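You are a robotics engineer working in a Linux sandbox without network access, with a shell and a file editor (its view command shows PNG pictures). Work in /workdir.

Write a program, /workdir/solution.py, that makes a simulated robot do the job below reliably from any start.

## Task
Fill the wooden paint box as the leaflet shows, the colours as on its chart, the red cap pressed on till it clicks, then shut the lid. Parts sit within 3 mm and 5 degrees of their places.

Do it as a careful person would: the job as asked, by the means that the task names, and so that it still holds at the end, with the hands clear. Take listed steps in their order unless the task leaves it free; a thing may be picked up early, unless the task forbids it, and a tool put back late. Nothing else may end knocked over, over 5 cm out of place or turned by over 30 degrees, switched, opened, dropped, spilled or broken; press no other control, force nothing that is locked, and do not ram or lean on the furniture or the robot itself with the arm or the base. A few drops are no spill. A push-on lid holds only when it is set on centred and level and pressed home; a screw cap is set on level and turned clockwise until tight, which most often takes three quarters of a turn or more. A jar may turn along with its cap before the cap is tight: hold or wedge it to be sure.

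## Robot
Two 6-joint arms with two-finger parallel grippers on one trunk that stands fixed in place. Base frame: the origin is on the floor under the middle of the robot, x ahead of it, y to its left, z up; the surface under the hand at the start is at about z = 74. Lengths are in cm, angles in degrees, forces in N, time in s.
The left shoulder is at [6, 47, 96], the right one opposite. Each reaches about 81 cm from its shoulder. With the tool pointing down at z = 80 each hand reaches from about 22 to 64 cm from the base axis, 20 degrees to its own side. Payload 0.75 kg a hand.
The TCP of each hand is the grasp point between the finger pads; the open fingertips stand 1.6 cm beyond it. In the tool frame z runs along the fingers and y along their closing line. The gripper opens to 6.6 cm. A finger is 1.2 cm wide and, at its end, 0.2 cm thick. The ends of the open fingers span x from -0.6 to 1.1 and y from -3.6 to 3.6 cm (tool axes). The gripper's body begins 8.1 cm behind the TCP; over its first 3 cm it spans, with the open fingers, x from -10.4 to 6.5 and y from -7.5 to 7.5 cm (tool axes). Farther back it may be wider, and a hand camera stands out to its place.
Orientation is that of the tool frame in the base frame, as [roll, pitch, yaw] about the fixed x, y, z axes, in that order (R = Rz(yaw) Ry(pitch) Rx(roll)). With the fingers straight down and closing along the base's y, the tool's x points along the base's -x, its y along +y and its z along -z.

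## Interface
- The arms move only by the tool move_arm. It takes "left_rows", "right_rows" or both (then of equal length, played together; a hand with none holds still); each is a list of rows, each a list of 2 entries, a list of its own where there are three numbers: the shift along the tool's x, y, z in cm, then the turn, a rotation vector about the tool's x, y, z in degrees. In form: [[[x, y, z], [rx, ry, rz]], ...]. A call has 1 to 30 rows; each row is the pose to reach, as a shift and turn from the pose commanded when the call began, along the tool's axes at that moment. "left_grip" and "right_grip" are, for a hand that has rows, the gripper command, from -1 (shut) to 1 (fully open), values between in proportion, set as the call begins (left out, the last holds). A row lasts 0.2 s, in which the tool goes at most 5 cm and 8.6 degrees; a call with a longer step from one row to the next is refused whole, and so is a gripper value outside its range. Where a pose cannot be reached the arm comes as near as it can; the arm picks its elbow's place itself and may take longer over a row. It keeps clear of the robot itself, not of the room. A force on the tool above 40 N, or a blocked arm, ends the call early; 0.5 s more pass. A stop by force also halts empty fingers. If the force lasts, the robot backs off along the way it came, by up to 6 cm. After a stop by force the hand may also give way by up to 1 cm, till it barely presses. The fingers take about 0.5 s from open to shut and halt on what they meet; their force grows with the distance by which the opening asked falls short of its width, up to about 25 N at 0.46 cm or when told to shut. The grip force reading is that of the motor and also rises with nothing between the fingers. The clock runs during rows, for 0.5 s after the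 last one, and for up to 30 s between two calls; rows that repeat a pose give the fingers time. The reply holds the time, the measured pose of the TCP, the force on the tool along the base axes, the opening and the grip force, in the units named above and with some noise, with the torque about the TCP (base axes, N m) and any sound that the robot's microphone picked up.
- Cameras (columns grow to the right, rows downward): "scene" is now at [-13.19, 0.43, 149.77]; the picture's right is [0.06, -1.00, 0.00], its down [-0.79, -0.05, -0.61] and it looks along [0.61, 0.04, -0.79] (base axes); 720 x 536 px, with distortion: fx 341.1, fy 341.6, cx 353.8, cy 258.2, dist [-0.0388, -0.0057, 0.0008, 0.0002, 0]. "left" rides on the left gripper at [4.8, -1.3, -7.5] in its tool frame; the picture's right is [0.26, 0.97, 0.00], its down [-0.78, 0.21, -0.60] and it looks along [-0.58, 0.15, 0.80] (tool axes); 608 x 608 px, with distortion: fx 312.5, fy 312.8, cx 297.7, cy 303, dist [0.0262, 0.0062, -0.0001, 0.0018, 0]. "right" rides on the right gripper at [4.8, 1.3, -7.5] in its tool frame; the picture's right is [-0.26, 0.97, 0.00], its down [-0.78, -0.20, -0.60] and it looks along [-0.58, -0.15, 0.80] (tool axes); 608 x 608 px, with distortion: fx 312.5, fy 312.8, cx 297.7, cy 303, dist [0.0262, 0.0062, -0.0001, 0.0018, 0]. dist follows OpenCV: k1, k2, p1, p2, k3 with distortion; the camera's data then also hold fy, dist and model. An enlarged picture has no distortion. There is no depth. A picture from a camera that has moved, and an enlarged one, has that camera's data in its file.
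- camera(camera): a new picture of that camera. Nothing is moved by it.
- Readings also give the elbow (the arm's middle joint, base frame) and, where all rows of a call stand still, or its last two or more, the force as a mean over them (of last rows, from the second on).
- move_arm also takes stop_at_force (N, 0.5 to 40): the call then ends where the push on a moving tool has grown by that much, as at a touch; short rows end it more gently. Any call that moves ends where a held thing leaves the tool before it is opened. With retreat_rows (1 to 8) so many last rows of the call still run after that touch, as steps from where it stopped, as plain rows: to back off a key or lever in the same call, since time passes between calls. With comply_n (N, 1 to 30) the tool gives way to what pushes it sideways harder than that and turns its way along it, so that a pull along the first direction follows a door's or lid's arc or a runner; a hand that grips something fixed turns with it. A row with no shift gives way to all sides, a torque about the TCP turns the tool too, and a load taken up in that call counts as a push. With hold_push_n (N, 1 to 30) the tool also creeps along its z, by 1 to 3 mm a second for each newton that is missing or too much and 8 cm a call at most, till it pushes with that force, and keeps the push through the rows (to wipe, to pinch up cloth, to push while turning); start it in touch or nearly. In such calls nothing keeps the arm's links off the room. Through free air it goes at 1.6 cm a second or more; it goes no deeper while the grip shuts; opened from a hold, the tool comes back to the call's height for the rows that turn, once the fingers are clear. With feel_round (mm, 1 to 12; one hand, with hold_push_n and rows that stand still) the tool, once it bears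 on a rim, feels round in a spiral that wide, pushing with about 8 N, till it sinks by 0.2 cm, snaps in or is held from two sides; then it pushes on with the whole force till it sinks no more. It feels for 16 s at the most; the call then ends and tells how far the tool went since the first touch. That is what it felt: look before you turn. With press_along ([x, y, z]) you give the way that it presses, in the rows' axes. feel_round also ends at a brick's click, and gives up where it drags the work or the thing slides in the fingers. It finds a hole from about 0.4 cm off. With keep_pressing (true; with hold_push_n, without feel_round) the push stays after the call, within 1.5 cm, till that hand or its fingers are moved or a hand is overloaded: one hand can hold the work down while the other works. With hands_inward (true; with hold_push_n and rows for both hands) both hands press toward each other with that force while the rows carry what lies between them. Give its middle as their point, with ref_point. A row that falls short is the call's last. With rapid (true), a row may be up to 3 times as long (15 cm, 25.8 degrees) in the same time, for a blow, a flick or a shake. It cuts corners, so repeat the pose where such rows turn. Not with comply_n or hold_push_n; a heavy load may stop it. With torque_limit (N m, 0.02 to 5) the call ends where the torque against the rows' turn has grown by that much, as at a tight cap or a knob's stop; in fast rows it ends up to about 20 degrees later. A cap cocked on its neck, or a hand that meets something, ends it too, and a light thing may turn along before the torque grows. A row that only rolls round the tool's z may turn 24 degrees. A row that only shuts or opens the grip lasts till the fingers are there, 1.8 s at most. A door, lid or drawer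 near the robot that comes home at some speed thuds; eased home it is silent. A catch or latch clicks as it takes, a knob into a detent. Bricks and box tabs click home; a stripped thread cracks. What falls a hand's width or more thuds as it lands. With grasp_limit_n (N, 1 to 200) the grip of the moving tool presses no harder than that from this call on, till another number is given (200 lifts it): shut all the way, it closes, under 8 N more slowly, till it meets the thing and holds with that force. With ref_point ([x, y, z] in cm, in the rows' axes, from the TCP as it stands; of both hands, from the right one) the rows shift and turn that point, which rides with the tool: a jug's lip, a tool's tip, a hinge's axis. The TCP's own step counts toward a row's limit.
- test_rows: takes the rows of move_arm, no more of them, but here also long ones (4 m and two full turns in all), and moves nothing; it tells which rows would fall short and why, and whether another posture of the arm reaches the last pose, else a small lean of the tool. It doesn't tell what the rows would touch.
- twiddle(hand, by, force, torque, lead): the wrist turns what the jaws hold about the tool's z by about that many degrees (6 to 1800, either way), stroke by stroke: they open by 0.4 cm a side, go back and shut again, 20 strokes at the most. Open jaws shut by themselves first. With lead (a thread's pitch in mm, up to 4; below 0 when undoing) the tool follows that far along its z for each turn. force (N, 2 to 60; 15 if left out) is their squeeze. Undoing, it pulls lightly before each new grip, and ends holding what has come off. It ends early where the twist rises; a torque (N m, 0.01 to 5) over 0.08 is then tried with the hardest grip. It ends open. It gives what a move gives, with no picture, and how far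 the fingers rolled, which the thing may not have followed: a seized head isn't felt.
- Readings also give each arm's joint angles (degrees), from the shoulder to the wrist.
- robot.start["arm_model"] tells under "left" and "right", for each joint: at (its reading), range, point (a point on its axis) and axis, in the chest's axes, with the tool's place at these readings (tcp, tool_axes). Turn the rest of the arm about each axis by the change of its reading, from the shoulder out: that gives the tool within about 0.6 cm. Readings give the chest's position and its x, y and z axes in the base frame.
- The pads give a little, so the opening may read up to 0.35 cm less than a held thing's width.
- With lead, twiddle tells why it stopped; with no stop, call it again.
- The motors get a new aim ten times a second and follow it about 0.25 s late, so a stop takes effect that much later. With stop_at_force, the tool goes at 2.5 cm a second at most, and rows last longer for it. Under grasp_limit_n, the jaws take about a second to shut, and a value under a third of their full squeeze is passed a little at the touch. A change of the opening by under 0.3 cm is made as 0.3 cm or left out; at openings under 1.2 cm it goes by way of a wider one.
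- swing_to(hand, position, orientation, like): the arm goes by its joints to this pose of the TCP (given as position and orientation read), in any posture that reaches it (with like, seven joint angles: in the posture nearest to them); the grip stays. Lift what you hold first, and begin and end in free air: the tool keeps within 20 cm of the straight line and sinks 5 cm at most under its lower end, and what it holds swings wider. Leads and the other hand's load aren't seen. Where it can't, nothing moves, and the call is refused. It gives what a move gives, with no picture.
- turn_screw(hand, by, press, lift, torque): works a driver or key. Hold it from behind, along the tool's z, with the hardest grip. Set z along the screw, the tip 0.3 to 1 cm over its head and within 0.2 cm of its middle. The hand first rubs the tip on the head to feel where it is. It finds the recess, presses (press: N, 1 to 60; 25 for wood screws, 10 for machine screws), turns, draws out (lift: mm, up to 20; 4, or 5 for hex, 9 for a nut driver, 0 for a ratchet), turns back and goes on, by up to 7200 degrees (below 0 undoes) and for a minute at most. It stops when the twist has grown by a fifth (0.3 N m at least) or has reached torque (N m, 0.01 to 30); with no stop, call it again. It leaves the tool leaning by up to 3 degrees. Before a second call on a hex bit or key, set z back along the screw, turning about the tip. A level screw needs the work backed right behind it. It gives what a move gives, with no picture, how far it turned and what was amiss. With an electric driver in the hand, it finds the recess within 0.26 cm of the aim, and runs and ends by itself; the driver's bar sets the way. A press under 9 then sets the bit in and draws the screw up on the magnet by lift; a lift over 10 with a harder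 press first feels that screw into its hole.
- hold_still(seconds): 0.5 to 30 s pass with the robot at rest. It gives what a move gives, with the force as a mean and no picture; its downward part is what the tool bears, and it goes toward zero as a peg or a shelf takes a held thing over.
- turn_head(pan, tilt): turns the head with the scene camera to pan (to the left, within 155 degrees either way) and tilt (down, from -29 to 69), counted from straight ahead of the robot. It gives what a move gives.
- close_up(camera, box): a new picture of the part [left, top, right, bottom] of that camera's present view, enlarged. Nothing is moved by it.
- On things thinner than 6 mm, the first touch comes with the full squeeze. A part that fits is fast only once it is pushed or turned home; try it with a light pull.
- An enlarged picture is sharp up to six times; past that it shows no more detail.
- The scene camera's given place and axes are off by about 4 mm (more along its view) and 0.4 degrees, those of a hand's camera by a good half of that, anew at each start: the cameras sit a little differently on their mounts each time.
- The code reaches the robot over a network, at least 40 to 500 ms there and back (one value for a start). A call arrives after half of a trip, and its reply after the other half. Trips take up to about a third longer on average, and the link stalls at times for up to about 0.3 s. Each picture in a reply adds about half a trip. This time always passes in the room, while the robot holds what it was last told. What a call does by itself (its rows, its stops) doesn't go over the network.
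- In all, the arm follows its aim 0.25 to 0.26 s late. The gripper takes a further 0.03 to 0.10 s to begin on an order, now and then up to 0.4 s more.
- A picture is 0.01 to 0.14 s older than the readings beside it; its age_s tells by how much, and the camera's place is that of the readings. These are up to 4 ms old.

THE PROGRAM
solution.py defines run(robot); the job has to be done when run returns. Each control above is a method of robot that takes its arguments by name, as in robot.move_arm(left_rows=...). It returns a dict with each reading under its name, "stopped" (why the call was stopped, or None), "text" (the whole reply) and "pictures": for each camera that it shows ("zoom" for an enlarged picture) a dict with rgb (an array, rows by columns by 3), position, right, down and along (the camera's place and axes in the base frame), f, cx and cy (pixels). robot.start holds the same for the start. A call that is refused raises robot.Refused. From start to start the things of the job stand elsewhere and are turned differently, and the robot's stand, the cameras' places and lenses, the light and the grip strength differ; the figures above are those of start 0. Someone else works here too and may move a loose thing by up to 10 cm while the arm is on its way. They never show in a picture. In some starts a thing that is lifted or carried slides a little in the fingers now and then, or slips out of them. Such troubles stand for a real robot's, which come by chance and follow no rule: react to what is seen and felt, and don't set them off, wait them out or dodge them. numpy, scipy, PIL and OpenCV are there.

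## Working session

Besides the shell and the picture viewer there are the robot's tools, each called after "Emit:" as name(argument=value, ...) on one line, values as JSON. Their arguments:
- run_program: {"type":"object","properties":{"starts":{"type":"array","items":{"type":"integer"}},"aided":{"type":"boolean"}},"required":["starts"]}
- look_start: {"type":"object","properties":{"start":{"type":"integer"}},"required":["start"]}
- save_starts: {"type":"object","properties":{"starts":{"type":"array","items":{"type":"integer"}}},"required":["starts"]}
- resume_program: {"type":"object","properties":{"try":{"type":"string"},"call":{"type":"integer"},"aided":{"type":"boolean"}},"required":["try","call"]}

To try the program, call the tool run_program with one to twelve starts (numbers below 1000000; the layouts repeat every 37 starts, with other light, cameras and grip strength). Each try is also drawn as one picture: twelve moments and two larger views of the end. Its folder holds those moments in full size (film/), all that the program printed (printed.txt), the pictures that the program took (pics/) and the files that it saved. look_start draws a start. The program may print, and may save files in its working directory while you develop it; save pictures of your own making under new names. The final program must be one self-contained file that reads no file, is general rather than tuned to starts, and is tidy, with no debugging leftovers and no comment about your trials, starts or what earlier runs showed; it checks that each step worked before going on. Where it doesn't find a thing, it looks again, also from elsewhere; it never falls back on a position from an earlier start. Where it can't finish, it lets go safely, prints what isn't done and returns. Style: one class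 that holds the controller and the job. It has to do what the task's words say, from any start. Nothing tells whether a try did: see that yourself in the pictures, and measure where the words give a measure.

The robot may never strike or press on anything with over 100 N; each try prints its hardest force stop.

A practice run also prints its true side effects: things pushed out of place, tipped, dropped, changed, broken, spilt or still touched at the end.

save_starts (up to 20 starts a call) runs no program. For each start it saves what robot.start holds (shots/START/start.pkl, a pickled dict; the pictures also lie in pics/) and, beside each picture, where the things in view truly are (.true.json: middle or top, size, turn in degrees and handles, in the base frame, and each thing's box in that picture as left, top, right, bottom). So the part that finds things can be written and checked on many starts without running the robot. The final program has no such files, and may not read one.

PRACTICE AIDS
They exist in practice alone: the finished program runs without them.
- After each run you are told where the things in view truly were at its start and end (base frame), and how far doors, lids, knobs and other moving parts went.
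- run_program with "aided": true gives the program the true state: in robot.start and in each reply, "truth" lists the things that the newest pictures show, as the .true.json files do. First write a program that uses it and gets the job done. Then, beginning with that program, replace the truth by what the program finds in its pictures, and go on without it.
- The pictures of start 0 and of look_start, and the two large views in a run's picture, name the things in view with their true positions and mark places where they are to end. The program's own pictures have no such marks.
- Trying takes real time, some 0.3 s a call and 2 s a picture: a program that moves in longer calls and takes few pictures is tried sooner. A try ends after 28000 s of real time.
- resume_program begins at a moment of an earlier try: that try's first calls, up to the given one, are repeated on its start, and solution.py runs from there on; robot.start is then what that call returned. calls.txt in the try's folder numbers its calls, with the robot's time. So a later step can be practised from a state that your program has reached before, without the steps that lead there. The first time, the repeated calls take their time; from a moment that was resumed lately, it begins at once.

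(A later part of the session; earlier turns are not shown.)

```bash
cd /workdir; sed -n 400,760p src/60_job.py
```

```text
        x = max(min(self.room.front + extent - overhang, here[0, 3]), self.home[0, 3])
        path = [here]
        for T in [self.in_room(x, self.home[1, 3], yaw) for yaw in yaws] + [self.home]:
            path += between(path[-1], T, 1.5)
        return path[1:]

    def best_stroke(self, path):
        """The hand and the hold that take the box farthest along the path."""
        best, lid = None, box_blocks(np.eye(4))[1:]
        filling = [(seat_of(name), PARTS[name].size) for name in self.placed]
        for (x, y), azimuths, span in pinches():
            points = np.vstack(gripper_points(span + 1.6))
            for azimuth, lean, hand in product(azimuths, (-15, 0, 10, 20, 30, 38), HANDS):
                hold = tips_at((x, y, 0.45 * np.sin(np.radians(abs(lean))) - 0.6), leaning(azimuth, lean))
                if (gap(carry(hold, points), lid) < 1.0 or gap(carry(hold, points), filling) < 0.1
                        or slack(self.angles(hand, raised(self.box @ hold, 4))) < 1):
                    continue
                done, last = -1, None
                for box in [self.box] + path:
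                    if not self.free_run(hand, [box @ hold], points, [plinth(), box_blocks(box)[1]], 1.0, last):
                        break
                    done, last = done + 1, self.angles(hand, box @ hold)
                merit = done - 0.2 * np.hypot(x, y - 3) - 0.04 * abs(lean - 10)
                if done > 0 and (best is None or merit > best.merit):
                    best = Record(merit=merit, hand=hand, hold=hold, span=span, path=path[:done])
        if best is None:
            raise RuntimeError('the box is out of reach')
        return best

    def slide_box(self, stroke):
        """Takes hold of the box and slides it along a stroke."""
        hand, hold, arm = stroke.hand, stroke.hold, self.arms[stroke.hand]
        planned = self.box
        self.travel(hand, raised(self.box @ hold, 3.5), opening=min(stroke.span + 1.8, FULL_OPENING))
        if not self.sight_box(hand) or shift_between(planned, self.box) > 1.5:
            return
        self.settle(hand, raised(self.box @ hold, 1.0), 0.2)
        self.move(hand, self.box @ hold, 0.5)
        self.settle(hand, self.box @ hold, 0.15, 2)
        self.note('stroke', hand, hold[:3, 3], carry(hold, TIP), stroke.span, len(stroke.path))
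        if abs(self.grip(hand, 0, grasp_limit_n=200) - stroke.span) < 0.5:
            hold, done = raised(inv(self.box) @ self.tool(hand), 0.15), 0
            for _ in range(len(stroke.path)):
                lag = shift_between(self.tool(hand), stroke.path[max(done - 1, 0)] @ hold)
                if done == len(stroke.path) and lag < 0.8:
                    break
                onward = stroke.path[done:done + 2] if lag < 3 else []
                done += len(onward)
                poses = [box @ hold for box in onward or stroke.path[done - 1:done]]
                stopped = self.play(hand, poses)
                self.note('slide', hand, done, 'lag %.1f' % lag, self.angles(hand, poses[-1]) - self.angles(hand), arm.trim, self.opening(hand), self.state[hand + '_contact_force'], show(inv(poses[-1]) @ self.tool(hand)))
                if stopped or abs(self.opening(hand) - stroke.span) > 0.6:
                    break
                behind_by = self.angles(hand, poses[-1]) - self.angles(hand)
                arm.trim = np.clip(arm.trim + 0.5 * behind_by, -MOST_TRIM, MOST_TRIM)
        arm.trim[:] = 0
        self.shift_box(self.tool(hand) @ inv(hold))
        self.move(hand, self.tool(hand))
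        self.grip(hand, stroke.span + 1.2)
        self.move(hand, drawn_in(hand, raised(self.tool(hand), 3)), 1)

    def fetch_box(self, play):
        """Slides the box home, where both arms can work in it, unless it is there but for some play."""
        for attempt in range(ATTEMPTS):
            off = inv(self.home) @ self.box
            if max(norm(off[:2, 3]), abs(yaw_of(off)) / 4) < play + 0.2 * attempt:
                return
            try:
                self.slide_box(self.best_stroke(self.box_path(2.5 + 0.7 * attempt)))
            except RuntimeError as setback:
                print(f'Trying again: {setback}.')
                self.free_hands()
            self.find_box()
            self.note('got', 'box', show(self.box), show(self.home))

    # Finding the parts.

    def assign(self, tiles, names, tumbled, decoys):
        """Notes where parts lie: those that stand upright and show plainly, or any that may be made out."""
        pans = [name for name in names if name in COLOURS]
        for group in [pans] * bool(pans) + [[name] for name in reversed(names) if name not in pans]:
            part = ANY_PAN if len(group) > 1 else PARTS[group[0]]
            rests = attitudes(part) + askew(part) if tumbled else [np.eye(4)]
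            least = 0.45 if len(rests) > 1 else 0.35 if tumbled else 0.68
            taken = self.part_blocks(*group) + decoys
            found = [seen for rest in rests for seen in sightings(tiles, part, rest, len(group) + 3, taken)]
            options = [(seen.merit - 2 * discord(seen.view, PARTS[name], seen.pose), name, seen)
                       for name, seen in product(group, found)]
            self.note('merit', group, options)
            chosen = {}
            for merit, name, seen in sorted(options, key=lambda option: -option[0]):
                if merit > least and name not in chosen and all(norm(seen.spot - spot) > 2 for spot in chosen.values()):
                    chosen[name] = seen.spot
                    self.poses[name] = self.grounded(seen.pose, seen.view.pose[:3, 3])

    def spot(self, tiles, wanted, decoys=(), tumbled=True):
        """Finds the wanted parts in tiles, and tells whether it found all.

        The other pans are found anew, so that none is taken for another.
        """
        pans = [name for name in COLOURS if name in self.poses and name not in wanted and set(wanted) & set(COLOURS)]
        self.assign(tiles, wanted + pans, False, list(decoys))
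        if tumbled:
            self.assign(tiles, [name for name in wanted if name not in self.poses], True, list(decoys))
        return all(name in self.poses for name in wanted)

    def over_box(self, T):
        return (np.abs(carry(inv(self.box), T[:3, 3])[:2]) < (BOX_LENGTH / 2, BOX_WIDTH / 2)).all()

    def grounded(self, T, eye):
        """A pose as it is seen from the eye, brought up along the line of sight if it lies on the box."""
        sight = eye - T[:3, 3]
        lifted = pose(sight * (BOX_HEIGHT - 0.8) / sight[2]) @ T
        return lifted if self.over_box(lifted) else T

    def part_model(self, name, T):
        """The edge model of a part that lies at T, without what the deck hides of it."""
        def edges(eye):
            found = PARTS[name].edges(eye)
            points, eye = (carry(inv(self.box) @ T, p) for p in (found[:, :3], eye))
            passing = (points + (eye - points) * (points[:, 2:] / (points[:, 2:] - eye[2])))[:, :2]
            x, y, length, width = POCKETS.get(name, POCKETS['pot'])
            through = (np.abs(passing - (x, y)) < (length / 2 - 0.05, width / 2 - 0.05)).all(1)
            return found[(points[:, 2] > 0.1) | through & (PARTS[name].period == 360)]

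        return edges if self.over_box(T) else PARTS[name].edges

    def cells(self, size):
        """Splits the mat into cells (front, back, right, left) of at most this size."""
        room = self.room
        xs, ys = (np.linspace(low, high, int((high - low) / size) + 2)
                  for low, high in ((room.front - 3, room.front + 35), (room.right - 35, room.left + 32)))
        return [(*x, *y) for x, y in product(zip(xs, xs[1:]), zip(ys, ys[1:]))]

    def tile(self, camera, cell):
        """A picture of a cell, with what the lid hides marked in it."""
        view = self.look(camera, np.array(list(product(np.add(cell[:2], (-3, 3)), np.add(cell[2:], (-3, 3)), [DECK]))))
        lid, size = box_blocks(self.box)[1]
        view.hidden = np.maximum(view.hidden, mask_of(view, [carry(lid, hull_points(size))]))
        return view, cell

    def survey(self, names, decoys=()):
        """Looks for parts all over the mat with the scene camera; tells whether it found all."""
        for hand in HANDS:
            self.park(hand)
        return self.spot([self.tile('scene', cell) for cell in self.cells(27)], names, decoys)

    def overlook(self, points):
        """Takes the hand that gets the best view of the points over them, and gives that hand, if any."""
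        options = [option for hand in HANDS for option in self.viewpoints(hand, points, 600)[:1]]
        best = max(options, key=lambda option: option.share, default=None)
        if best is None or best.share < 0.3:
            return None
        self.park(HANDS[best.hand == 'left'])
        self.travel(best.hand, best.pose, TABLE + 8, opening=FULL_OPENING)
        return best.hand

    def scout(self, name, cell, decoys):
        """Looks for a part in a cell with a hand's camera; tells whether it found it."""
        hand = self.overlook(np.array(list(product(np.linspace(*cell[:2], 4), np.linspace(*cell[2:], 4), [DECK]))))
        return hand is not None and self.spot([self.tile(hand, cell)], [name], decoys)

    def locate(self, name):
        """Looks for a part again: round where it was, all over the mat, and cell by cell from the hands."""
        x, y = self.poses.pop(name, self.box)[:2, 3]
        decoys = [(T, (1, 1, 3)) for other, T in self.refuted if other == name]
        cells = sorted(self.cells(13), key=lambda cell: np.hypot(np.mean(cell[:2]) - x, np.mean(cell[2:]) - y))
        return (self.spot([self.tile('scene', (x - 13, x + 13, y - 13, y + 13))], [name], decoys, tumbled=False)
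                or self.scout(name, (x - 6, x + 6, y - 6, y + 6), decoys[:-1])
                or len(decoys) < 4 and self.survey([name], decoys)
                or any(self.scout(name, cell, decoys) for cell in cells))

    def look_at(self, hand, T, size, margin):
        """A hand camera's picture, enlarged on a block and a margin round it."""
        return self.look(hand, carry(raised(T, -margin / 2), hull_points(np.add(size, (2 * margin, 2 * margin, margin)))))

    def sight_part(self, hand, name, off):
        """Corrects a loose part's pose from a hand's camera; tells whether it lies about where it should."""
        part, guess = PARTS[name], self.poses[name]
        view = self.look_at(hand, guess, part.size, 0.6 + 2.5 * off)
        sight = unit(self.lenses['scene'].pose[:3, 3] - guess[:3, 3])
        tries = [(pose(shift * sight) @ guess, leeway(part, (0.7 * off, 0.7 * off, 0.5 * off), 1, 8 * off))
                 for shift in (0, off, -off)] + [(guess, leeway(part, 1.3 * off, 20 * off, 12 * off))]
        found = best_fit(view, self.part_model(name, guess), tries, 0.8)
        again = fit(view, found.pose, self.part_model(name, found.pose), leeway(part, 0.4 * off, 20 * off, 6 * off))
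        found = again if again.met > found.met + 0.04 else found
        self.note('sight', name, view, found, guess)
        if (found.met < 0.5 or found.count < 30 or discord(view, part, found.pose) > 0.3
                or shift_between(guess, found.pose, 0) > 4 * off + 0.3):
            return False
        self.poses[name] = found.pose
        return True

    def note(self, *what):
        pass

    # Choosing how to take hold.

    def strain(self, hand, poses, points, blocks):
        """What speaks against these tool poses: joints near their ends, things near the gripper."""
        cost = 0.0
        for T in poses:
            q = self.angles(hand, T)
            if slack(q) < 2:
                return np.inf
            fingers, body = (carry(T, part) for part in points)
            wide = min(gap(np.vstack([body, forearm_points(hand, q)]), blocks), body[:, 2].min() - TABLE - 1)
            close = min(gap(fingers, blocks), fingers[:, 2].min() - TABLE)
            if wide < 0.3 or close < -0.15:
                return np.inf
            cost = max(cost, 6 * np.exp(-slack(q) / 8) + 4 * max(0, 1.3 - wide) + np.interp(close, (-0.15, 0.2, 0.35), (22, 1.8, 0)))
        return cost

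    def surroundings(self, name, T):
        """What the fingers must keep off round a part that lies at T, as blocks."""
        lowest = carry(T, hull_points(PARTS[name].size))[:, 2].min()
        ground = flat(*T[:2, 3], min(lowest, BOARD) - 5.1), (8, 8, 5)
        return self.obstacles(name) + [ground]

    def hold_costs(self, name, T=None):
        """The cost of each hold (hand, azimuth, lean) on a part that lies at T, or that goes into the box."""
        part, blocks = PARTS[name], [] if T is None else self.surroundings(name, T)
        costs = np.full((2, len(part.azimuths), len(LEANS)), np.inf)
        for (i, hand), (j, azimuth), (k, lean) in product(*map(enumerate, (HANDS, part.azimuths, LEANS))):
            grasp = grasp_of(part, azimuth, lean)
            tool = (self.box @ seat_of(name) if T is None else T) @ grasp
            if tool[2, 2] > -0.68 or abs(tool[2, 1]) > 0.55 or slack(self.angles(hand, raised(tool, 4))) < 0:
                continue
            if T is None:
                costs[i, j, k] = self.corners(hand, name, grasp)[0][0]
            else:
                costs[i, j, k] = self.strain(hand, [tool], gripper_points(width_in(part, grasp) + 0.9), blocks)
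            costs[i, j, k] += (lean / 25) ** 2 / 2 + 6 * (1 + tool[2, 2])
        return costs

    def corners(self, hand, name, grasp):
        """The costs of taking a part into its place in this grasp, each with the corner that goes first."""
        points = gripper_points(width_in(PARTS[name], grasp) + 0.3)
        blocks = self.obstacles(name, 'deck', 'pot' if name == 'cap' else name)
        drift = self.box[:3, :3].T @ (self.box[:3, 3] - self.home[:3, 3])
        stages = (-0.3, PARTS[name].bite, 1), (0, depth_of(name) - 0.1, 1), (0.05, depth_of(name) - 0.1, 0.2)
        options = []
        for corner in product((1, -1), (1,) if PARTS[name].period == 360 else (1, -1)):
            poses = [self.box @ entry(name, corner, *stage) @ grasp for stage in stages]
            options.append((self.strain(hand, poses, points, blocks) + 0.15 * way_of(name, corner) @ drift, corner))
        return sorted(options)

    def resting_places(self, name, count):
        """Poses where a part may be put down on its way: astride the brush's slot, and some on the bare mat."""
        part, room, shape = PARTS[name], self.room, hull_points(PARTS[name].size)
        rests = attitudes(part) if tilt_of(self.poses[name]) > 60 else [np.eye(4)]
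        on_deck = [self.box @ flat(x, -5.3, 0) @ rest for x, rest in product((-10, 0), rests)
                   if np.ptp(carry(rest, shape)[:, 1]) > 3]
        on_mat = []
        for _ in range(40 * count):
            x, y, yaw = self.random.uniform((room.front + 2, room.right, 0), (room.front + 30, room.left, 360))
            place = flat(x, y, TABLE, yaw) @ rests[len(on_mat) % len(rests)]
            points = carry(place, shape)
            if (len(on_mat) < count and gap(points, self.obstacles(name)) > 2.5 and points[:, 0].min() > room.front
                    and room.right + 1.5 < points[:, 1].min() and points[:, 1].max() < room.left - 1.5):
                on_mat.append(place)
        return on_mat + [place for place in on_deck if gap(carry(place, shape), self.part_blocks(name)) > 0.3]

    def plan(self, name):
        """The hand and grasp for a part, and where to put it down first if no grasp takes it well into the box."""
        part = PARTS[name]
        step = 360 // len(part.azimuths)

        def link(here, there):
            costs = np.array([np.roll(here, -yaw // step, 1) + there for yaw in range(0, 360, part.period)])
            return costs.min(), np.unravel_index(costs.argmin(), costs.shape)

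        start, T = min(((self.hold_costs(name, T), T) for T in rolls_of(part, self.poses[name])), key=lambda option: option[0].min())
        end = 1.3 * self.hold_costs(name)
        start = start + self.random.uniform(0, 2 * max(self.setbacks - 1, 0), start.shape[:2] + (1,))
        cost, choice, place = *link(start, end), None
        for count, bearable in ((0, 4), (30, 12)):
            if cost > start.min() + bearable:
                places = self.resting_places(name, count)
                tables = [self.hold_costs(name, place) for place in places]
                last = [link(table, end)[0] for table in tables]
                for table, spot, direct in zip(tables, places, last):
                    onward = min([direct] + [link(table, other)[0] + DETOUR + rest for other, rest in zip(tables, last)])
                    first, how = link(start, table)
                    if first + DETOUR + onward < cost:
                        cost, choice, place = first + DETOUR + onward, how, spot
        turned, hand, azimuth, lean = choice
        self.poses[name] = T @ flat(0, 0, 0, turned * part.period)
        return Record(hand=HANDS[hand], grasp=grasp_of(part, part.azimuths[azimuth], LEANS[lean]), place=place, cost=cost)

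    # Taking a part and putting it in.

    def approach(self, name):
        """Brings a hand over a part and measures the part from there; gives the plan that fits it."""
        for _ in range(3):
            plan = self.plan(name)
            if plan.cost > 20:
                self.home = self.best_place(name)
                self.fetch_box(1.0)
                plan = self.plan(name)
            self.note('plan', name, plan)
            if plan.cost == np.inf:
                raise RuntimeError(f'no hold was found for the {name}')
            hand, points = plan.hand, gripper_points(width_in(PARTS[name], plan.grasp) + 0.9)
            self.park(HANDS[hand == 'left'])
            self.travel(hand, raised(self.poses[name] @ plan.grasp, 4), TABLE + 4, opening=FULL_OPENING)
            if not self.sight_part(hand, name, 0.5):
                self.refuted.append((name, flat(*carry(self.poses[name], PARTS[name].size[2] / 2 * Z)[:2], TABLE)))
                raise RuntimeError(f'the {name} is not where it was')
            fingers = carry(self.poses[name] @ plan.grasp, points[0])
            for other, T in list(self.poses.items()):
                if other != name and gap(fingers, [(T, PARTS[other].size)]) < 0.9:
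                    self.sight_part(hand, other, 0.4)
            if self.strain(hand, [self.poses[name] @ plan.grasp], points, self.surroundings(name, self.poses[name])) < 8:
                break
        return plan

    def take(self, name, hand, grasp):
        """Picks a part up from close above it."""
        part, arm, blocks = PARTS[name], self.arms[hand], self.surroundings(name, self.poses[name])
        width = width_in(part, grasp)
        opening = max(width + np.array([0.9, 1.2, 1.6]), key=lambda opening: min(
            (opening - width) / 2, gap(carry(self.poses[name] @ grasp, gripper_points(opening)[0]), blocks)))
        self.move(hand, raised(self.poses[name] @ grasp, 1.6), opening=opening)
        if not self.sight_part(hand, name, 0.15):
            raise RuntimeError(f'the {name} has moved')
        goal = self.poses[name] @ grasp
        self.settle(hand, raised(goal, 1.0), 0.2, 2)
        self.move(hand, goal, 0.5)
        if self.settle(hand, goal, 0.15, 3) > 0.4:
            raise RuntimeError(f'the fingers did not get round the {name}')
        held = inv(self.tool(hand)) @ self.poses[name]
        self.note('grip', name, inv(goal) @ self.tool(hand))
        if not 0.6 * width < self.grip(hand, 0, grasp_limit_n=part.force) < width + 0.3:
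            self.grip(hand, opening)
            raise RuntimeError(f'the {name} was not gripped')
        if part.period != 30:
            held = about(TIP, turn(np.degrees(np.cross(held[:3, :3] @ grasp[:3, 1], Y)))) @ held
        arm.load, arm.grasp = name, inv(pose(-carry(held, part.pinch * Z)[1] * Y) @ held)
        self.move(hand, drawn_in(hand, raised(self.tool(hand), 3)), 1.0)

    def sight_load(self, hand, view):
        """Measures how the held part sits in the fingers; tells whether it was seen there."""
        arm, part = self.arms[hand], PARTS[self.arms[hand].load]
        guess = view.tool @ inv(arm.grasp)
        found = fit(view, guess, part.edges, leeway(part, 0.08, 2, 1))
        if found.met < 0.7:
            slid = fit(view, guess, part.edges, leeway(part, 0.3, 8, 4))
            found = slid if slid.met > found.met + 0.08 else found
        self.note('load', arm.load, view, found, guess)
        if found.met > 0.4:
            arm.grasp = inv(found.pose) @ view.tool
        return found.met > 0.4

    def sight_pocket(self, hand):
        """Measures the held part and the box round its place in one picture."""
        arm = self.arms[hand]
        size = PARTS[arm.load].size
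        view = self.look_at(hand, self.box @ seat_of(arm.load), size, 3.5)
        if not self.sight_load(hand, view):
            raise RuntimeError(f'the {arm.load} does not sit in the fingers as it should')
```

```bash
cd /workdir; sed -n 760,1100p src/60_job.py; cat exp/common.py exp/full.py
```

```text
            raise RuntimeError(f'the {arm.load} does not sit in the fingers as it should')
        self.require_box(hand, view, view.tool @ inv(arm.grasp), size)

    def let_go(self, hand, play):
        """Opens the fingers a little, with no push left on them, and lifts the hand off."""
        arm = self.arms[hand]
        name, self.poses[arm.load], arm.load = arm.load, self.tool(hand) @ inv(arm.grasp), None
        arm.trim[:] = 0
        self.move(hand, self.tool(hand))
        self.grip(hand, width_in(PARTS[name], arm.grasp) + 2 * play)
        self.move(hand, raised(self.tool(hand), 1.2), 0.4)
        self.move(hand, drawn_in(hand, raised(self.tool(hand), 2.5)), opening=FULL_OPENING)

    def set_down(self, hand, place):
        """Puts the held part down on the table or on the box."""
        arm, box = self.arms[hand], self.box
        size = PARTS[arm.load].size
        self.travel(hand, raised(place @ arm.grasp, 2), TABLE + 4)
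        view = self.look_at(hand, place, size, 3.5)
        self.sight_load(hand, view)
        if self.over_box(place):
            self.require_box(hand, view, view.tool @ inv(arm.grasp), size)
            place = self.box @ inv(box) @ place
        self.settle(hand, raised(place @ arm.grasp, 0.6), 0.2, 2)
        self.move(hand, raised(place @ arm.grasp, -0.3), 0.3)
        self.let_go(hand, 0.5)

    def enter(self, hand, corner, lower):
        """Lowers a corner of the held part into its place, pushes it to its stop, sinks it and levels the part.

        The corner is first set down lower than usual by the given length. Tells whether the part went all the way down.
        """
        arm, name = self.arms[hand], self.arms[hand].load
        play, full = PARTS[name].play, depth_of(name)
        bite = min(PARTS[name].bite + lower, full - 0.15)
        way, low, stop = way_of(name, corner), low_corner(name, corner), play + 0.07

        def tool(*stage):
            return self.box @ entry(name, corner, *stage) @ arm.grasp

        def glide(first, last, rows):
            """Goes between two stages of shift, depth, share of the tilt, sideways and downward push."""
            stages = np.linspace(first, last, rows)
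            self.play(hand, [tool(*stage[:3]) for stage in stages],
                      [side * self.box[:3, :3] @ way - down * Z for side, down in stages[:, 3:]])
            return inv(self.box @ seat_of(name)) @ self.tool(hand) @ inv(arm.grasp)

        self.travel(hand, tool(-0.3, -1.6), TABLE + 4)
        self.sight_pocket(hand)
        self.settle(hand, tool(-0.3, -0.3), 0.15, 3)
        self.note('stage', name, hand, 'over', corner)
        self.move(hand, tool(-0.3, bite), 0.2)
        self.settle(hand, tool(-0.3, bite), 0.1, 3)
        self.note('stage', name, hand, 'settled', corner)
        for push in (0.9, 1.8):
            glide((-0.15, bite, 1, push / 3, 0), (stop, bite + 0.05, 1, push, 0.5), 3)
            self.note('stage', name, hand, 'pushed', corner)
            off = glide((stop, bite + 0.15, 1, push, 1), (stop, full, 1, push, 4), 4)
            self.note('stage', name, hand, 'sunk', corner)
            miss = carry(off, low) - low
            if miss[2] < 0.25:
                off = glide((stop, full, 0.9, 0.9, 4), (play, full, 0, 0.3, 4), 8)
                self.note('stage', name, hand, 'seat', corner)
                break
            if (miss * np.sign(way)).max() > stop + 0.25:
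                break
        if miss[2] >= 0.25 or off[2, 3] > full / 2 + 0.05:
            return False
        self.box = self.box @ pose(off[:3, 3] * (1, 1, 0) - play * way)
        if play > 0.1:
            self.settle(hand, tool(0, full - 0.3, 0), 0.08)
            glide((0, full - 0.1, 0, 0, 0), (0, full, 0, 0, 2), 2)
        return True

    def insert(self, hand):
        """Puts the held part into its place, with another corner first if it doesn't go in."""
        arm, name = self.arms[hand], self.arms[hand].load
        options = self.corners(hand, name, arm.grasp)
        options = [corner for cost, corner in options if cost <= options[0][0] + 5]
        self.clicked &= name != 'cap'
        for turns, lower in ((0, 0), (0, 0.15), (1, 0.1), (2, 0.2)):
            if self.enter(hand, options[(turns + self.setbacks) % len(options)], lower):
                if name == 'cap':
                    self.press(hand, self.tool(hand), 24)
                elif name in COLOURS and width_in(PARTS[name], arm.grasp) < 3:
                    # Between two pans the fingers have room to open only near the top.
                    self.move(hand, raised(self.tool(hand), 0.3), 0.15)
                    self.note('stage', name, hand, 'lifted', options[0])
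                return self.let_go(hand, 0.25)
            arm.trim[:] = 0
            self.move(hand, raised(self.tool(hand), 1.8), 0.6)
        raise RuntimeError(f'the {name} does not go into its place')

    def press(self, hand, T, most):
        """Presses down ever harder from a pose, till the cap clicks."""
        for force in range(6, most + 1, 6):
            if self.clicked or self.play(hand, [T] * 3, [(less - force) * Z for less in (4, 2, 0)]):
                break
            self.note('press', 'cap', force, show(inv(T) @ self.tool(hand)), self.state[hand + '_contact_force'])

    def press_cap(self):
        """Presses the cap on with the shut fingertips."""
        cap, costs = PARTS['cap'], self.hold_costs('cap')
        side, azimuth, lean = np.unravel_index(costs.argmin(), costs.shape)
        hand, axes = HANDS[side], self.box @ grasp_of(cap, cap.azimuths[azimuth], LEANS[lean])
        self.park(HANDS[1 - side])
        self.travel(hand, tips_at(carry(self.box @ seat_of('cap'), (cap.size[2] + 3) * Z), axes), opening=FULL_OPENING)
        self.require_box(hand, self.look(hand), self.box @ seat_of('cap'), cap.size)
        top = tips_at(carry(self.box @ seat_of('cap'), cap.size[2] * Z), axes)
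        self.grip(hand, 0, grasp_limit_n=200)
        self.settle(hand, raised(top, 1))
        self.move(hand, top, 0.4)
        self.press(hand, top, 36)
        self.move(hand, drawn_in(hand, raised(top, 3)), 1.0)

    def sits(self, view, name, least):
        """Whether a picture shows a part in its place, with at least this share of its edges, rather than askew."""
        part, seat = PARTS[name], self.box @ seat_of(name)
        snug, *loose = (fit(view, seat, self.part_model(name, seat), leeway(part, *offs)) for offs in (
            ((0.04 + part.play, 0.08, 0.05), 0.4, 0.5), (0.1 + part.play, 3, 1.5), (0.15 + part.play, 10, 2)))
        found = max([snug] + [other for other in loose if other.met > snug.met + 0.1], key=lambda option: option.met)
        self.note('seated', name, view, found, seat)
        self.note('snug', name, 'snug %.2f loose %.2f discord %.2f' % (snug.met, found.met, discord(view, part, seat)), show(inv(seat) @ found.pose))
        return found.met > least and misfit(name, inv(seat) @ found.pose) < 0.22

    def seated(self, name, hand=None):
        """Looks whether a part sits in its place, with the given hand's camera or from a hand brought over it."""
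        seat, size = self.box @ seat_of(name), PARTS[name].size
        if norm(self.poses[name][:3, 3] - seat[:3, 3]) > 1.5:
            return False
        hand = hand or self.overlook(carry(seat, hull_points(np.add(size, (5, 5, 0)))))
        if hand is None:
            raise RuntimeError(f'the place of the {name} is out of sight')
        view = self.look_at(hand, seat, size, 3.5)
        self.require_box(hand, view, self.poses[name], size)
        return self.sits(view, name, 0.52)

    def free_hands(self):
        """Lifts the hands clear, and puts back whatever they still hold."""
        for hand, arm in self.arms.items():
            if self.tool(hand)[2, 3] < DECK + 5:
                arm.trim[:] = 0
                self.move(hand, drawn_in(hand, raised(self.tool(hand), 3)), 1.0)
        for hand, arm in self.arms.items():
            if arm.load:
                self.find_box()
                self.set_down(hand, self.poses[arm.load])

    def advance(self, name):
        """Takes a part one step on: into the box, or to a spot on the way. Tells whether it is in."""
        if self.seated(name):
            return True
        plan = self.approach(name)
        self.take(name, plan.hand, plan.grasp)
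        if plan.place is not None:
            self.set_down(plan.hand, plan.place)
            return False
        self.insert(plan.hand)
        return self.seated(name, plan.hand)

    def put_in(self, name):
        """Takes a part to its place in the box, and starts anew from wherever it is after a setback."""
        known, self.setbacks = name in self.poses, 0
        for _ in range(ATTEMPTS):
            try:
                if not known:
                    self.free_hands()
                    self.find_box()
                    self.fetch_box(3.5)
                    known = self.locate(name)
                if not known:
                    break
                if self.advance(name):
                    if name == 'cap' and not self.clicked:
                        self.press_cap()
                    self.placed.append(name)
                    del self.poses[name]
                    return
            except RuntimeError as setback:
                print(f'Trying again: {setback}.')
                self.note('ERR', name, setback)
                known, self.setbacks = False, self.setbacks + 1
        raise RuntimeError(f'the {name} could not be put in' if name in self.poses else f'the {name} is not to be seen')

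    # Shutting the lid.

    def lid_stroke(self, box, start, end):
        """The hand, and its poses in the box's frame, that best take the lid by its tab from one angle to another."""
        fingers, body = gripper_points(TAB_WIDTH)
        points = np.vstack([fingers[fingers[:, 2] < -0.5], body])
        angles = np.r_[np.arange(start, max(end, 10), -2), np.arange(min(start, max(end, 10)), end - 0.5, -0.4)]
        best = Record(merit=-np.inf, ease=0, hand=None)
        for hand, azimuth, first, last in product(HANDS, (270, 90), range(15, 80, 5), np.arange(20, 50 + end / 4, 5)):
            def hold(angle):
                return tab_hold(angle, azimuth, np.interp(angle, (end, start), (last, first)))

            ease, skew = 12, (abs(90 - start - first) + abs(90 - end - last)) / 10
            for angle in np.linspace(start, end, 5):
                T = box @ hold(angle)
                q = self.angles(hand, T)
                ease = min(ease, slack(q))
                if ease <= max(0, best.merit + skew):
                    break
                near = np.vstack([carry(T, points), forearm_points(hand, q)])
                ease = min(ease, 25 * gap(near, [plinth()] + box_blocks(box, angle)))
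            if ease > max(0, best.merit + skew):
                best = Record(merit=ease - skew, ease=ease, hand=hand, angles=angles, holds=[hold(a) for a in angles])
        return best

    def sight_lid(self, view, angles, off):
        """Measures the lid's angle, and by it the box's pose; tells whether the lid was seen near one of the angles."""
        tries = [(self.box @ lid_frame(angle), np.vstack([freedom(inv(lid_frame(angle)), (off, off, off / 3), (0, 0, 5 * off)),
                                                          freedom(np.eye(4), 0, (2, 0, 0))])) for angle in angles]
        found = best_fit(view, lid_edges, tries, 0.85)
        self.note('box', 'lid', view, found, tries[0][0])
        if found.met < 0.5:
            return False
        self.lid = np.degrees(np.arctan2(-found.pose[2, 1], found.pose[2, 2]))
        self.box = found.pose @ inv(lid_frame(self.lid))
        return True

    def find_lid(self):
        """Finds how far the lid is open; it stands high as long as the deck shows."""
        try:
            self.find_box()
            angles, off = np.arange(28, LID_OPEN + 1, 4), 0.05
        except RuntimeError:
            angles, off = np.arange(0, 45, 4), 0.4
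        view = self.look('scene', carry(self.box, hull_points((BOX_LENGTH + 3, BOX_WIDTH + 10, BOX_WIDTH))))
        if not self.sight_lid(view, angles, off):
            self.lid = np.clip(self.lid, angles[1], angles[-1])
        self.note('lid', 'angle', self.lid, show(self.box))

    def lower_lid(self, end, force):
        """Pinches the lid's tab lightly, so that it can turn between the fingers, and eases the lid down to an angle."""
        stroke = self.lid_stroke(self.box, self.lid, end)
        if stroke.hand is None:
            raise RuntimeError('the lid is out of reach')
        hand, first = stroke.hand, stroke.holds[0]
        self.park(HANDS[hand == 'left'])
        self.travel(hand, self.box @ first @ pose(-3.5 * Z), opening=FULL_OPENING)
        if not self.sight_lid(self.look(hand), [self.lid], 0.25):
            raise RuntimeError('the lid is not where it was')
        first = self.box @ lid_frame(self.lid) @ inv(lid_frame(stroke.angles[0])) @ first
        self.settle(hand, first @ pose(-2 * Z), 0.2)
        self.move(hand, first, 0.4)
        self.settle(hand, first, 0.15, 2)
        self.grip(hand, 0, grasp_limit_n=force)
        self.note('tab', hand, stroke.ease, self.opening(hand))
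        for done in range(1, len(stroke.holds), 10):
            poses = [self.box @ hold for hold in stroke.holds[done:done + 10]]
            if abs(self.opening(hand) - TAB_WIDTH) > 0.4 or self.play(hand, poses):
                break
            self.note('lid', hand, show(inv(poses[-1]) @ self.tool(hand)), self.opening(hand))
            self.lid = max(stroke.angles[done:done + 10][-1], 0)
        held = abs(self.opening(hand) - TAB_WIDTH) < 0.4
        self.move(hand, self.tool(hand))
        self.grip(hand, TAB_WIDTH + 2)
        self.move(hand, self.tool(hand) @ pose(-3.5 * Z), 1.0)
        if not held or self.lid > end + 1:
            raise RuntimeError('the tab got away from the fingers')

    def shut_lid(self):
        """Lowers the lid till it is seen to be shut, with a new pinch halfway, where it still stays up by itself."""
        for attempt in range(ATTEMPTS):
            try:
                for end in (LID_HALF, 0):
                    if self.lid > 1.2 * end:
                        self.lower_lid(end, min(10 + 4 * attempt, 22))
            except RuntimeError as setback:
                print(f'Trying again: {setback}.')
            self.find_lid()
            if self.lid < 2:
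                return
        raise RuntimeError('the lid does not shut')

    # The job.

    def prepare(self):
        """Learns the room and the arms, finds the parts and brings the box within reach."""
        self.find_box()
        self.survey_room()
        self.note('room', 'box', show(self.box), vars(self.room))
        for hand in HANDS:
            self.calibrate(hand)
        self.survey(ORDER)
        self.note('survey', 'missing', [name for name in ORDER if name not in self.poses])
        self.home = self.best_place()
        self.fetch_box(1.5)
        self.survey(ORDER)
        self.note('survey', 'missing', [name for name in ORDER if name not in self.poses])

    def review(self):
        """Looks the box over, and takes the parts that don't seem to sit in it off the list."""
        self.find_box()
        view = self.look('scene', carry(self.box, hull_points((BOX_LENGTH + 1, BOX_WIDTH + 1, 2))))
        for name in list(self.placed):
            if not (name == 'pot' and 'cap' in self.placed or self.sits(view, name, 0.65)):
                self.placed.remove(name)
                self.poses[name] = self.box @ seat_of(name)

    def fill(self):
        """Puts in the parts that aren't in the box yet, in the leaflet's order."""
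        for name in ORDER:
            if name not in self.placed and (name != 'cap' or 'pot' in self.placed):
                try:
                    self.put_in(name)
                except RuntimeError as failure:
                    print(f'Left for now: {failure}.')
                    self.free_hands()
                self.note('done', name)

    def work(self):
        """Does the job; if it can't be finished, lets go and tells what is left."""
        try:
            self.prepare()
            self.note('done', 'ready')
            self.fill()
            self.review()
            self.fill()
            if len(self.placed) == len(ORDER):
                self.find_box()
                self.shut_lid()
        except RuntimeError as failure:
            print(f'Stopped: {failure}.')
        try:
            self.free_hands()
            for hand in HANDS:
                self.park(hand)
        except RuntimeError as failure:
            print(f'The hands could not be cleared: {failure}.')
        left = [f'putting in the {name}' for name in ORDER if name not in self.placed]
        left += ['hearing the cap click'] * (not self.clicked) + ['shutting the lid'] * int(self.lid >= 2)
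        print(f'Not done: {", ".join(left)}.' if left else 'The paint box is filled and shut.')


def run(robot):
    PaintBoxJob(robot).work()

import pickle, time, base64, zlib
np.set_printoptions(precision=2,suppress=True,linewidth=200)
def show(T): return f"{T[:3,3]} {np.round(rotvec(T),1)}"
class J(PaintBoxJob):
    n=0
    def truth(s,name):
        t=[t for t in s.state.get('truth',[]) if name in t['name']]
        return t[0] if t else None
    def t(s): return s.state['clock']
    def dump(s,f):
        pickle.dump({k:v for k,v in vars(s).items() if k not in('robot','state','lenses','log')},open(f,'wb'))
    def say(s,*a):
        open('log.txt','a').write(f"{s.t():6.1f} #{s.n} "+' '.join(str(x) for x in a)+'\n')
    def call(s,control,**a):
        r=PaintBoxJob.call(s,control,**a); s.n+=1
        if r.get('stopped'): s.say('STOP',control,r['stopped'])
        for l in r['text'].split(chr(10)):
            if 'heard' in l: s.say('SOUND',l)
            elif not l.startswith(('left_','right_','chest','head','clock')) and control not in ('camera','close_up') and 'joints allow' not in l and l.strip(): s.say('TEXT',l[:200])
        return r
    def send(s,hand,aims,opening=None,**o):
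        q0=s.angles(hand); a0=backward(hand,s.arms[hand].aim)
        try: return PaintBoxJob.send(s,hand,aims,opening,**o)
        finally:
            import sys
            f=sys._getframe(1); who=[]
            for _ in range(4): who.append(f.f_code.co_name); f=f.f_back
            pickle.dump((s.n,hand,who,q0,a0,[backward(hand,T) for T in aims[-4:]],s.angles(hand),s.arms[hand].load,s.state[hand+'_contact_force']),open('moves.pkl','ab'))
    def note(s,kind,name,*a):
        if kind in('sight','load','box','seated'):
            view,f,guess=a; d=inv(guess)@f.pose
            s.say(kind,name,show(d),'met %.2f n %d'%(f.met,f.count),'disc %.2f'%discord(view,PARTS[name],f.pose) if name in PARTS else '', 'tilt %.0f'%tilt_of(f.pose) if tilt_of(f.pose)>8 else '')
            pickle.dump((kind,name,{k:v for k,v in vars(view).items() if k not in('image','hidden')},guess,f.pose,s.box,list(s.placed),{h:s.opening(h) for h in HANDS}),open('notes.pkl','ab'))
            im=view.image.clip(0,255).astype(np.uint8)[...,::-1].copy()
            if hasattr(f,'edges'):
                for p,h in zip(pixels(view,carry(f.pose,f.edges[:,:3])),f.hit): cv2.circle(im,tuple(int(x) for x in np.rint(p*8)),10,(0,255,0) if h else (0,0,255),-1,cv2.LINE_AA,3)
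            cv2.imwrite(f'n{s.n:04d}_{kind}_{name}.jpg',im)
        elif kind=='stage':
            hand,what,corner=a; T=inv(s.box)@s.tool(hand)@inv(s.arms[hand].grasp); d=inv(seat_of(name))@T
            low=low_corner(name,corner)
            s.say(what,name,corner,'corner',carry(d,low)-low-[0,0,depth_of(name)],'rot',np.round(rotvec(d),1),'F',s.state[hand+'_contact_force'],'w',s.opening(hand),'q',s.angles(hand).round(0),'trim',s.arms[hand].trim)
        elif kind=='plan':
            p=a[0]; g=p.grasp; s.say('PLAN',name,p.hand,'az %.0f lean %.0f'%(np.degrees(np.arctan2(g[1,1],g[0,1]))+90,-np.degrees(np.arcsin(g[2,0]))),'cost %.1f'%p.cost,'stage',None if p.place is None else p.place[:2,3])
        elif kind=='merit':
            for n in name:
                o=sorted((o for o in a[0] if o[1]==n),key=lambda o:-o[0])[:3]
                if o and o[0][0]<.75: s.say(kind,n,*['%.2f %s tilt %.0f |'%(m,f.spot,tilt_of(f.pose)) for m,_,f in o])
        elif kind=='done': s.dump(f'state_{s.n}_{name}.pkl')
        elif kind=='grip': s.say(kind,name,show(a[0]))
        else: s.say(kind,name,*a)
def resumed(robot,blob):
    st=dict(robot.start); pics={}
    for c in ('scene','left','right'): r=robot.camera(camera=c); pics[c]=r['pictures'][c]
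    st.update(r); st['pictures']=pics
    class R:
        start=st
        def __getattr__(s,k): return getattr(robot,k)
    j=J(R()); vars(j).update(pickle.loads(zlib.decompress(base64.b64decode(blob))))
    return j
def run(robot):
    J(robot).work()
```

```bash
cd /workdir; ls runs | tail -30; ls runs/037_start208 | head -20; ls runs/037_start208/pics | head -20; cat tools/d.py; cat tools/rooms.json | head -c 1200; cat runs/037_start208/printed.txt | head -50
```

```text
033_start144
033_start145
033_start147
033_start157
034_start153
034_start161
034_start168
034_start172
034_start173
034_start181
035_start145
035_start153
035_start161
036_start144
036_start145
036_start153
036_start161
036_start172
036_start181
037_start185
037_start186
037_start187
037_start188
037_start189
037_start191
037_start199
037_start200
037_start207
037_start208
037_start215
calls.txt
film
film.png
log.txt
moves.pkl
n0088_box_box.jpg
n0118_sight_yellow.jpg
n0127_sight_yellow.jpg
n0128_sight_pink.jpg
n0131_sight_yellow.jpg
n0138_box_box.jpg
n0138_load_yellow.jpg
n0151_box_box.jpg
n0151_seated_yellow.jpg
n0154_sight_orange.jpg
n0163_sight_orange.jpg
n0166_sight_orange.jpg
n0175_box_box.jpg
n0175_load_orange.jpg
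n0189_box_box.jpg
000_left.json
000_left.png
000_right.json
000_right.png
000_scene.json
000_scene.png
007_zoom.json
007_zoom.png
008_scene.json
008_scene.png
013_left.json
013_left.png
017_left.json
017_left.png
021_left.json
021_left.png
025_left.json
025_left.png
029_left.json
029_left.png
import sys; sys.path[:0]=['/workdir','/workdir/tools']
from u import load, save, json, pickle, Image
from lib import *
import time, glob, os
def V(f): return view_of(load(f))
def draw(view,res,im=None,sc=1):
    if im is None: im=cv2.resize(view.image,None,fx=sc,fy=sc,interpolation=cv2.INTER_CUBIC).clip(0,255).astype(np.uint8)
    if hasattr(res,'edges'):
        uv=pixels(view,carry(res.pose,res.edges[:,:3]))
        for p,h in zip(uv,res.hit): cv2.circle(im,tuple(int(a) for a in np.rint(((p+.5)*sc-.5)*8)),8,(0,255,0) if h else (255,0,0),-1,cv2.LINE_AA,3)
    return im
def sheet(ims,n,f='view/a.png',sc=1):
    if sc!=1: ims=[cv2.resize(a,None,fx=sc,fy=sc,interpolation=cv2.INTER_AREA) for a in ims]
    H=max(a.shape[0] for a in ims);W=max(a.shape[1] for a in ims); n=min(n,len(ims))
    o=np.zeros((-(-len(ims)//n)*H,n*W,3),np.uint8)
    for i,a in enumerate(ims): o[i//n*H:i//n*H+a.shape[0],i%n*W:i%n*W+a.shape[1]]=np.clip(a,0,255)
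    save(f,o)
def show(T): return f"{T[:3,3]} rot {rotvec(T)}"
def HV(run,n,hand,st,opening=6.6):
    v=V(glob.glob(f'runs/{run}/pics/{n:03d}_*.png')[0][:-4]); arm=st['arms'][hand]
    v.angles=backward(hand,v.pose@inv(arm.camera)); v.tool=true_pose(hand,arm.errors,v.angles); v.pose=v.tool@arm.mount@arm.camera
    v.hidden=mask_of(v,finger_shapes(v.tool,opening)); return v
import lib; lib.show=show
{"0": [25.3, 17.8], "1": [29.900000000000002, 11.1], "2": [30.400000000000002, 17.8], "3": [30.3, 27.8], "4": [25.3, 17.8], "5": [38.2, 16.700000000000003], "6": [28.2, 20.8], "7": [30.3, 17.8], "8": [25.400000000000002, 17.8], "9": [25.8, 5.6], "10": [30.400000000000002, 17.8], "11": [30.3, 12.799999999999999], "12": [36.1, 17.0], "13": [35.0, 12.0], "14": [25, 22.6], "15": [25, 10.9], "16": [35.400000000000006, 17.8], "17": [31.3, 17.5], "18": [25.3, 22.8], "19": [25, 12.0], "20": [35.7, 15.6], "21": [30.900000000000002, 16.8], "22": [28.400000000000002, 12.799999999999999], "23": [25.3, 12.799999999999999], "24": [35.6, 15.9], "25": [35.400000000000006, 12.799999999999999], "26": [30.400000000000002, 22.8], "27": [35.400000000000006, 17.8], "28": [36.7, 22.0], "29": [35.300000000000004, 22.8], "30": [30.599999999999998, 25.8], "31": [25.3, 22.8], "32": [35.400000000000006, 12.799999999999999], "33": [38.400000000000006, 17.1], "34": [25, 5.5], "35": [25.3, 22.8], "36": [34.300000000000004, 5.299999999999999]}Trying again: the yellow is not where it was.
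Trying again: the orange is not where it was.
Trying again: the red is not where it was.
Trying again: the pink is not where it was.
Trying again: the beige is not where it was.
Trying again: the beige is not where it was.
Trying again: the beige is not where it was.
Trying again: the beige is not where it was.
Trying again: the beige is not where it was.
Trying again: no hold was found for the beige.
Left for now: the beige is not to be seen.
Left for now: the brown is not to be seen.
Trying again: the pad has moved.
Left for now: the brush is not to be seen.
Left for now: the beige is not to be seen.
Left for now: the brown is not to be seen.
Left for now: the brush is not to be seen.
Not done: putting in the beige, putting in the brown, putting in the brush, shutting the lid.
```

View /workdir/runs/037_start208/pics/008_scene.png

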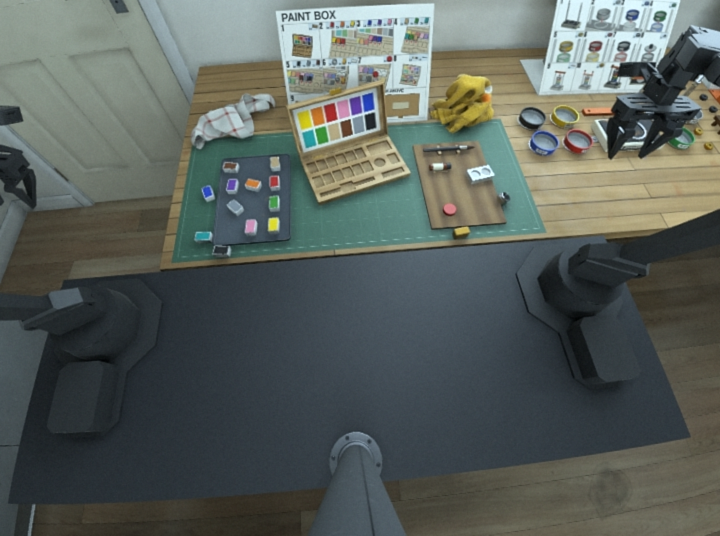

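```bash
cd /workdir; cat tools/u.py; ls runs | wc -l; ls runs | sed 's/.*start//' | sort -n | uniq | tr '\n' ' '; echo; ls shots | sort -n | tr '\n' ' '; ls shots/0 shots/0/pics; cat shots/23/pics/000_scene.true.json | head -c 2500
```

```text
import json, numpy as np, cv2, pickle
from PIL import Image
from scipy.spatial.transform import Rotation as Rot
np.set_printoptions(precision=2,suppress=True,linewidth=200)
def load(f):
    f=f.replace('.png','').replace('.json','')
    p=json.load(open(f+'.json'))
    for k in('position','right','down','along','dist'):
        if k in p: p[k]=np.array(p[k],float)
    p['rgb']=np.array(Image.open(f+'.png').convert('RGB'))
    return p
def proj(p,X):
    X=np.atleast_2d(X)-p['position']
    x=X@p['right']/(X@p['along']); y=X@p['down']/(X@p['along'])
    if 'dist' in p:
        k1,k2,p1,p2,k3=p['dist']; r2=x*x+y*y; g=1+k1*r2+k2*r2*r2
        x,y=x*g+2*p1*x*y+p2*(r2+2*x*x), y*g+p1*(r2+2*y*y)+2*p2*x*y
    return np.c_[p['cx']+p['f']*x,p['cy']+p.get('fy',p['f'])*y]
def rv(v): return Rot.from_rotvec(v,degrees=True).as_matrix()
def Rz(a): return rv([0,0,a])
def rect(p,c,R,xr,yr,s):
    xs=np.arange(xr[0],xr[1],1/s); ys=np.arange(yr[1],yr[0],-1/s)
    X,Y=np.meshgrid(xs,ys); P=np.c_[X.ravel(),Y.ravel(),0*X.ravel()]@R.T+c
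    uv=proj(p,P).astype(np.float32)
    return cv2.remap(p['rgb'],uv[:,0].reshape(X.shape),uv[:,1].reshape(X.shape),cv2.INTER_CUBIC)
def save(f,a): Image.fromarray(np.clip(a,0,255).astype(np.uint8)).save(f)
88
1 2 3 8 9 12 13 18 19 22 24 33 34 36 37 38 40 41 42 43 44 46 47 48 49 50 51 60 108 110 114 120 144 145 147 153 157 161 168 172 173 181 185 186 187 188 189 191 199 200 207 208 215 
0 1 2 3 4 5 6 7 8 9 10 11 12 13 14 15 16 17 18 19 20 21 22 23 24 25 26 27 28 29 30 31 32 33 34 35 36 shots/0:
pics
start.pkl

shots/0/pics:
000_left.json
000_left.png
000_left.true.json
000_right.json
000_right.png
000_right.true.json
000_scene.json
000_scene.png
000_scene.true.json
{"time_s": 0.0, "things": [{"name": "wooden paint box", "centre": [49.2, -6.3, 74.8], "size": [27.0, 15.0, 1.7], "yaw": -73.0, "tilt": 0, "foot_top_z": [74.0, 75.7], "box": [335, 262, 453, 328]}, {"name": "yellow paint pan", "centre": [32.1, 16.2, 75.2], "size": [2.4, 3.8, 1.7], "yaw": -92.0, "tilt": 0, "foot_top_z": [74.4, 76.1], "box": [289, 336, 303, 354]}, {"name": "orange paint pan", "centre": [45.8, 22.1, 75.2], "size": [2.4, 3.8, 1.7], "yaw": 159.0, "tilt": 0, "foot_top_z": [74.4, 76.1], "box": [272, 290, 291, 305]}, {"name": "red paint pan", "centre": [45.9, 16.2, 75.2], "size": [2.4, 3.8, 1.7], "yaw": -88.0, "tilt": 0, "foot_top_z": [74.4, 76.1], "box": [299, 290, 310, 306]}, {"name": "pink paint pan", "centre": [32.1, 22.0, 75.2], "size": [2.4, 3.8, 1.7], "yaw": -93.0, "tilt": 0, "foot_top_z": [74.4, 76.1], "box": [263, 335, 278, 353]}, {"name": "purple paint pan", "centre": [45.9, 27.8, 75.2], "size": [2.4, 3.8, 1.7], "yaw": -95.0, "tilt": 0, "foot_top_z": [74.4, 76.1], "box": [252, 288, 267, 304]}, {"name": "blue paint pan", "centre": [44.5, 34.5, 74.8], "size": [2.4, 3.8, 1.7], "yaw": -70.0, "tilt":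 0, "foot_top_z": [74.0, 75.7], "box": [227, 292, 239, 308]}, {"name": "teal paint pan", "centre": [30.6, 34.1, 74.8], "size": [2.4, 3.8, 1.7], "yaw": -3.0, "tilt": 0, "foot_top_z": [74.0, 75.7], "box": [208, 341, 228, 355]}, {"name": "green paint pan", "centre": [39.0, 16.2, 75.2], "size": [2.4, 3.8, 1.7], "yaw": -90.0, "tilt": 0, "foot_top_z": [74.4, 76.1], "box": [294, 312, 306, 329]}, {"name": "beige paint pan", "centre": [52.8, 16.2, 75.2], "size": [2.4, 3.8, 1.7], "yaw": -86.0, "tilt": 0, "foot_top_z": [74.4, 76.1], "box": [303, 270, 314, 285]}, {"name": "brown paint pan", "centre": [52.8, 28.8, 75.2], "size": [2.4, 3.8, 1.7], "yaw": -12.0, "tilt": 0, "foot_top_z": [74.4, 76.1], "box": [253, 269, 271, 282]}, {"name": "grey paint pan", "centre": [38.8, 26.5, 75.2], "size": [2.4, 3.8, 1.7], "yaw": 134.0, "tilt": 0, "foot_top_z": [74.4, 76.1], "box": [250, 310, 267, 329]}, {"name": "black paint pan", "centre": [26.1, 29.1, 74.8], "size": [2.4, 3.8, 1.7], "yaw": -7.0, "tilt": 0, "foot_top_z": [74.0, 75.7], "box": [224, 359, 245, 375]}, {"name": "mixing dish", "centre": [43.5, -40.5, 75.6], "size": [6.6, 3.8, 1.7], "yaw": 101.0, "tilt": 0, "foot_top_z": [74.8, 76.5], "box": [515, 305, 548, 324]}, {"name": "lifting pad", "centre": [25.7, -30.9, 75.3], "size": [2.6, 3.8, 1.9], "yaw": -171.0, "tilt": 90, "foot_top_z": [74.0, 76.6], "box": [499, 373, 5
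```

Emit:
save_starts(starts=[1000,1001,1002,1003,1004,1005,1006,1007,1008,1009,1010,1011,1012,1013,1014,1015,1016,1017,1018,1019])

```text
shots/1000: start.pkl, pics/000_scene.true.json, pics/000_right.true.json, pics/000_left.true.json
shots/1001: start.pkl, pics/000_scene.true.json, pics/000_right.true.json, pics/000_left.true.json
shots/1002: start.pkl, pics/000_scene.true.json, pics/000_right.true.json, pics/000_left.true.json
shots/1003: start.pkl, pics/000_scene.true.json, pics/000_right.true.json, pics/000_left.true.json
shots/1004: start.pkl, pics/000_scene.true.json, pics/000_right.true.json, pics/000_left.true.json
shots/1005: start.pkl, pics/000_scene.true.json, pics/000_right.true.json, pics/000_left.true.json
shots/1006: start.pkl, pics/000_scene.true.json, pics/000_right.true.json, pics/000_left.true.json
shots/1007: start.pkl, pics/000_scene.true.json, pics/000_right.true.json, pics/000_left.true.json
shots/1008: start.pkl, pics/000_scene.true.json, pics/000_right.true.json, pics/000_left.true.json
shots/1009: start.pkl, pics/000_scene.true.json, pics/000_right.true.json, pics/000_left.true.json
shots/1010: start.pkl, pics/000_scene.true.json, pics/000_right.true.json, pics/000_left.true.json
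shots/1011: start.pkl, pics/000_scene.true.json, pics/000_right.true.json, pics/000_left.true.json
shots/1012: start.pkl, pics/000_scene.true.json, pics/000_right.true.json, pics/000_left.true.json
shots/1013: start.pkl, pics/000_scene.true.json, pics/000_right.true.json, pics/000_left.true.json
shots/1014: start.pkl, pics/000_scene.true.json, pics/000_right.true.json, pics/000_left.true.json
shots/1015: start.pkl, pics/000_scene.true.json, pics/000_right.true.json, pics/000_left.true.json
shots/1016: start.pkl, pics/000_scene.true.json, pics/000_right.true.json, pics/000_left.true.json
shots/1017: start.pkl, pics/000_scene.true.json, pics/000_right.true.json, pics/000_left.true.json
shots/1018: start.pkl, pics/000_scene.true.json, pics/000_right.true.json, pics/000_left.true.json
shots/1019: start.pkl, pics/000_scene.true.json, pics/000_right.true.json, pics/000_left.true.json
```

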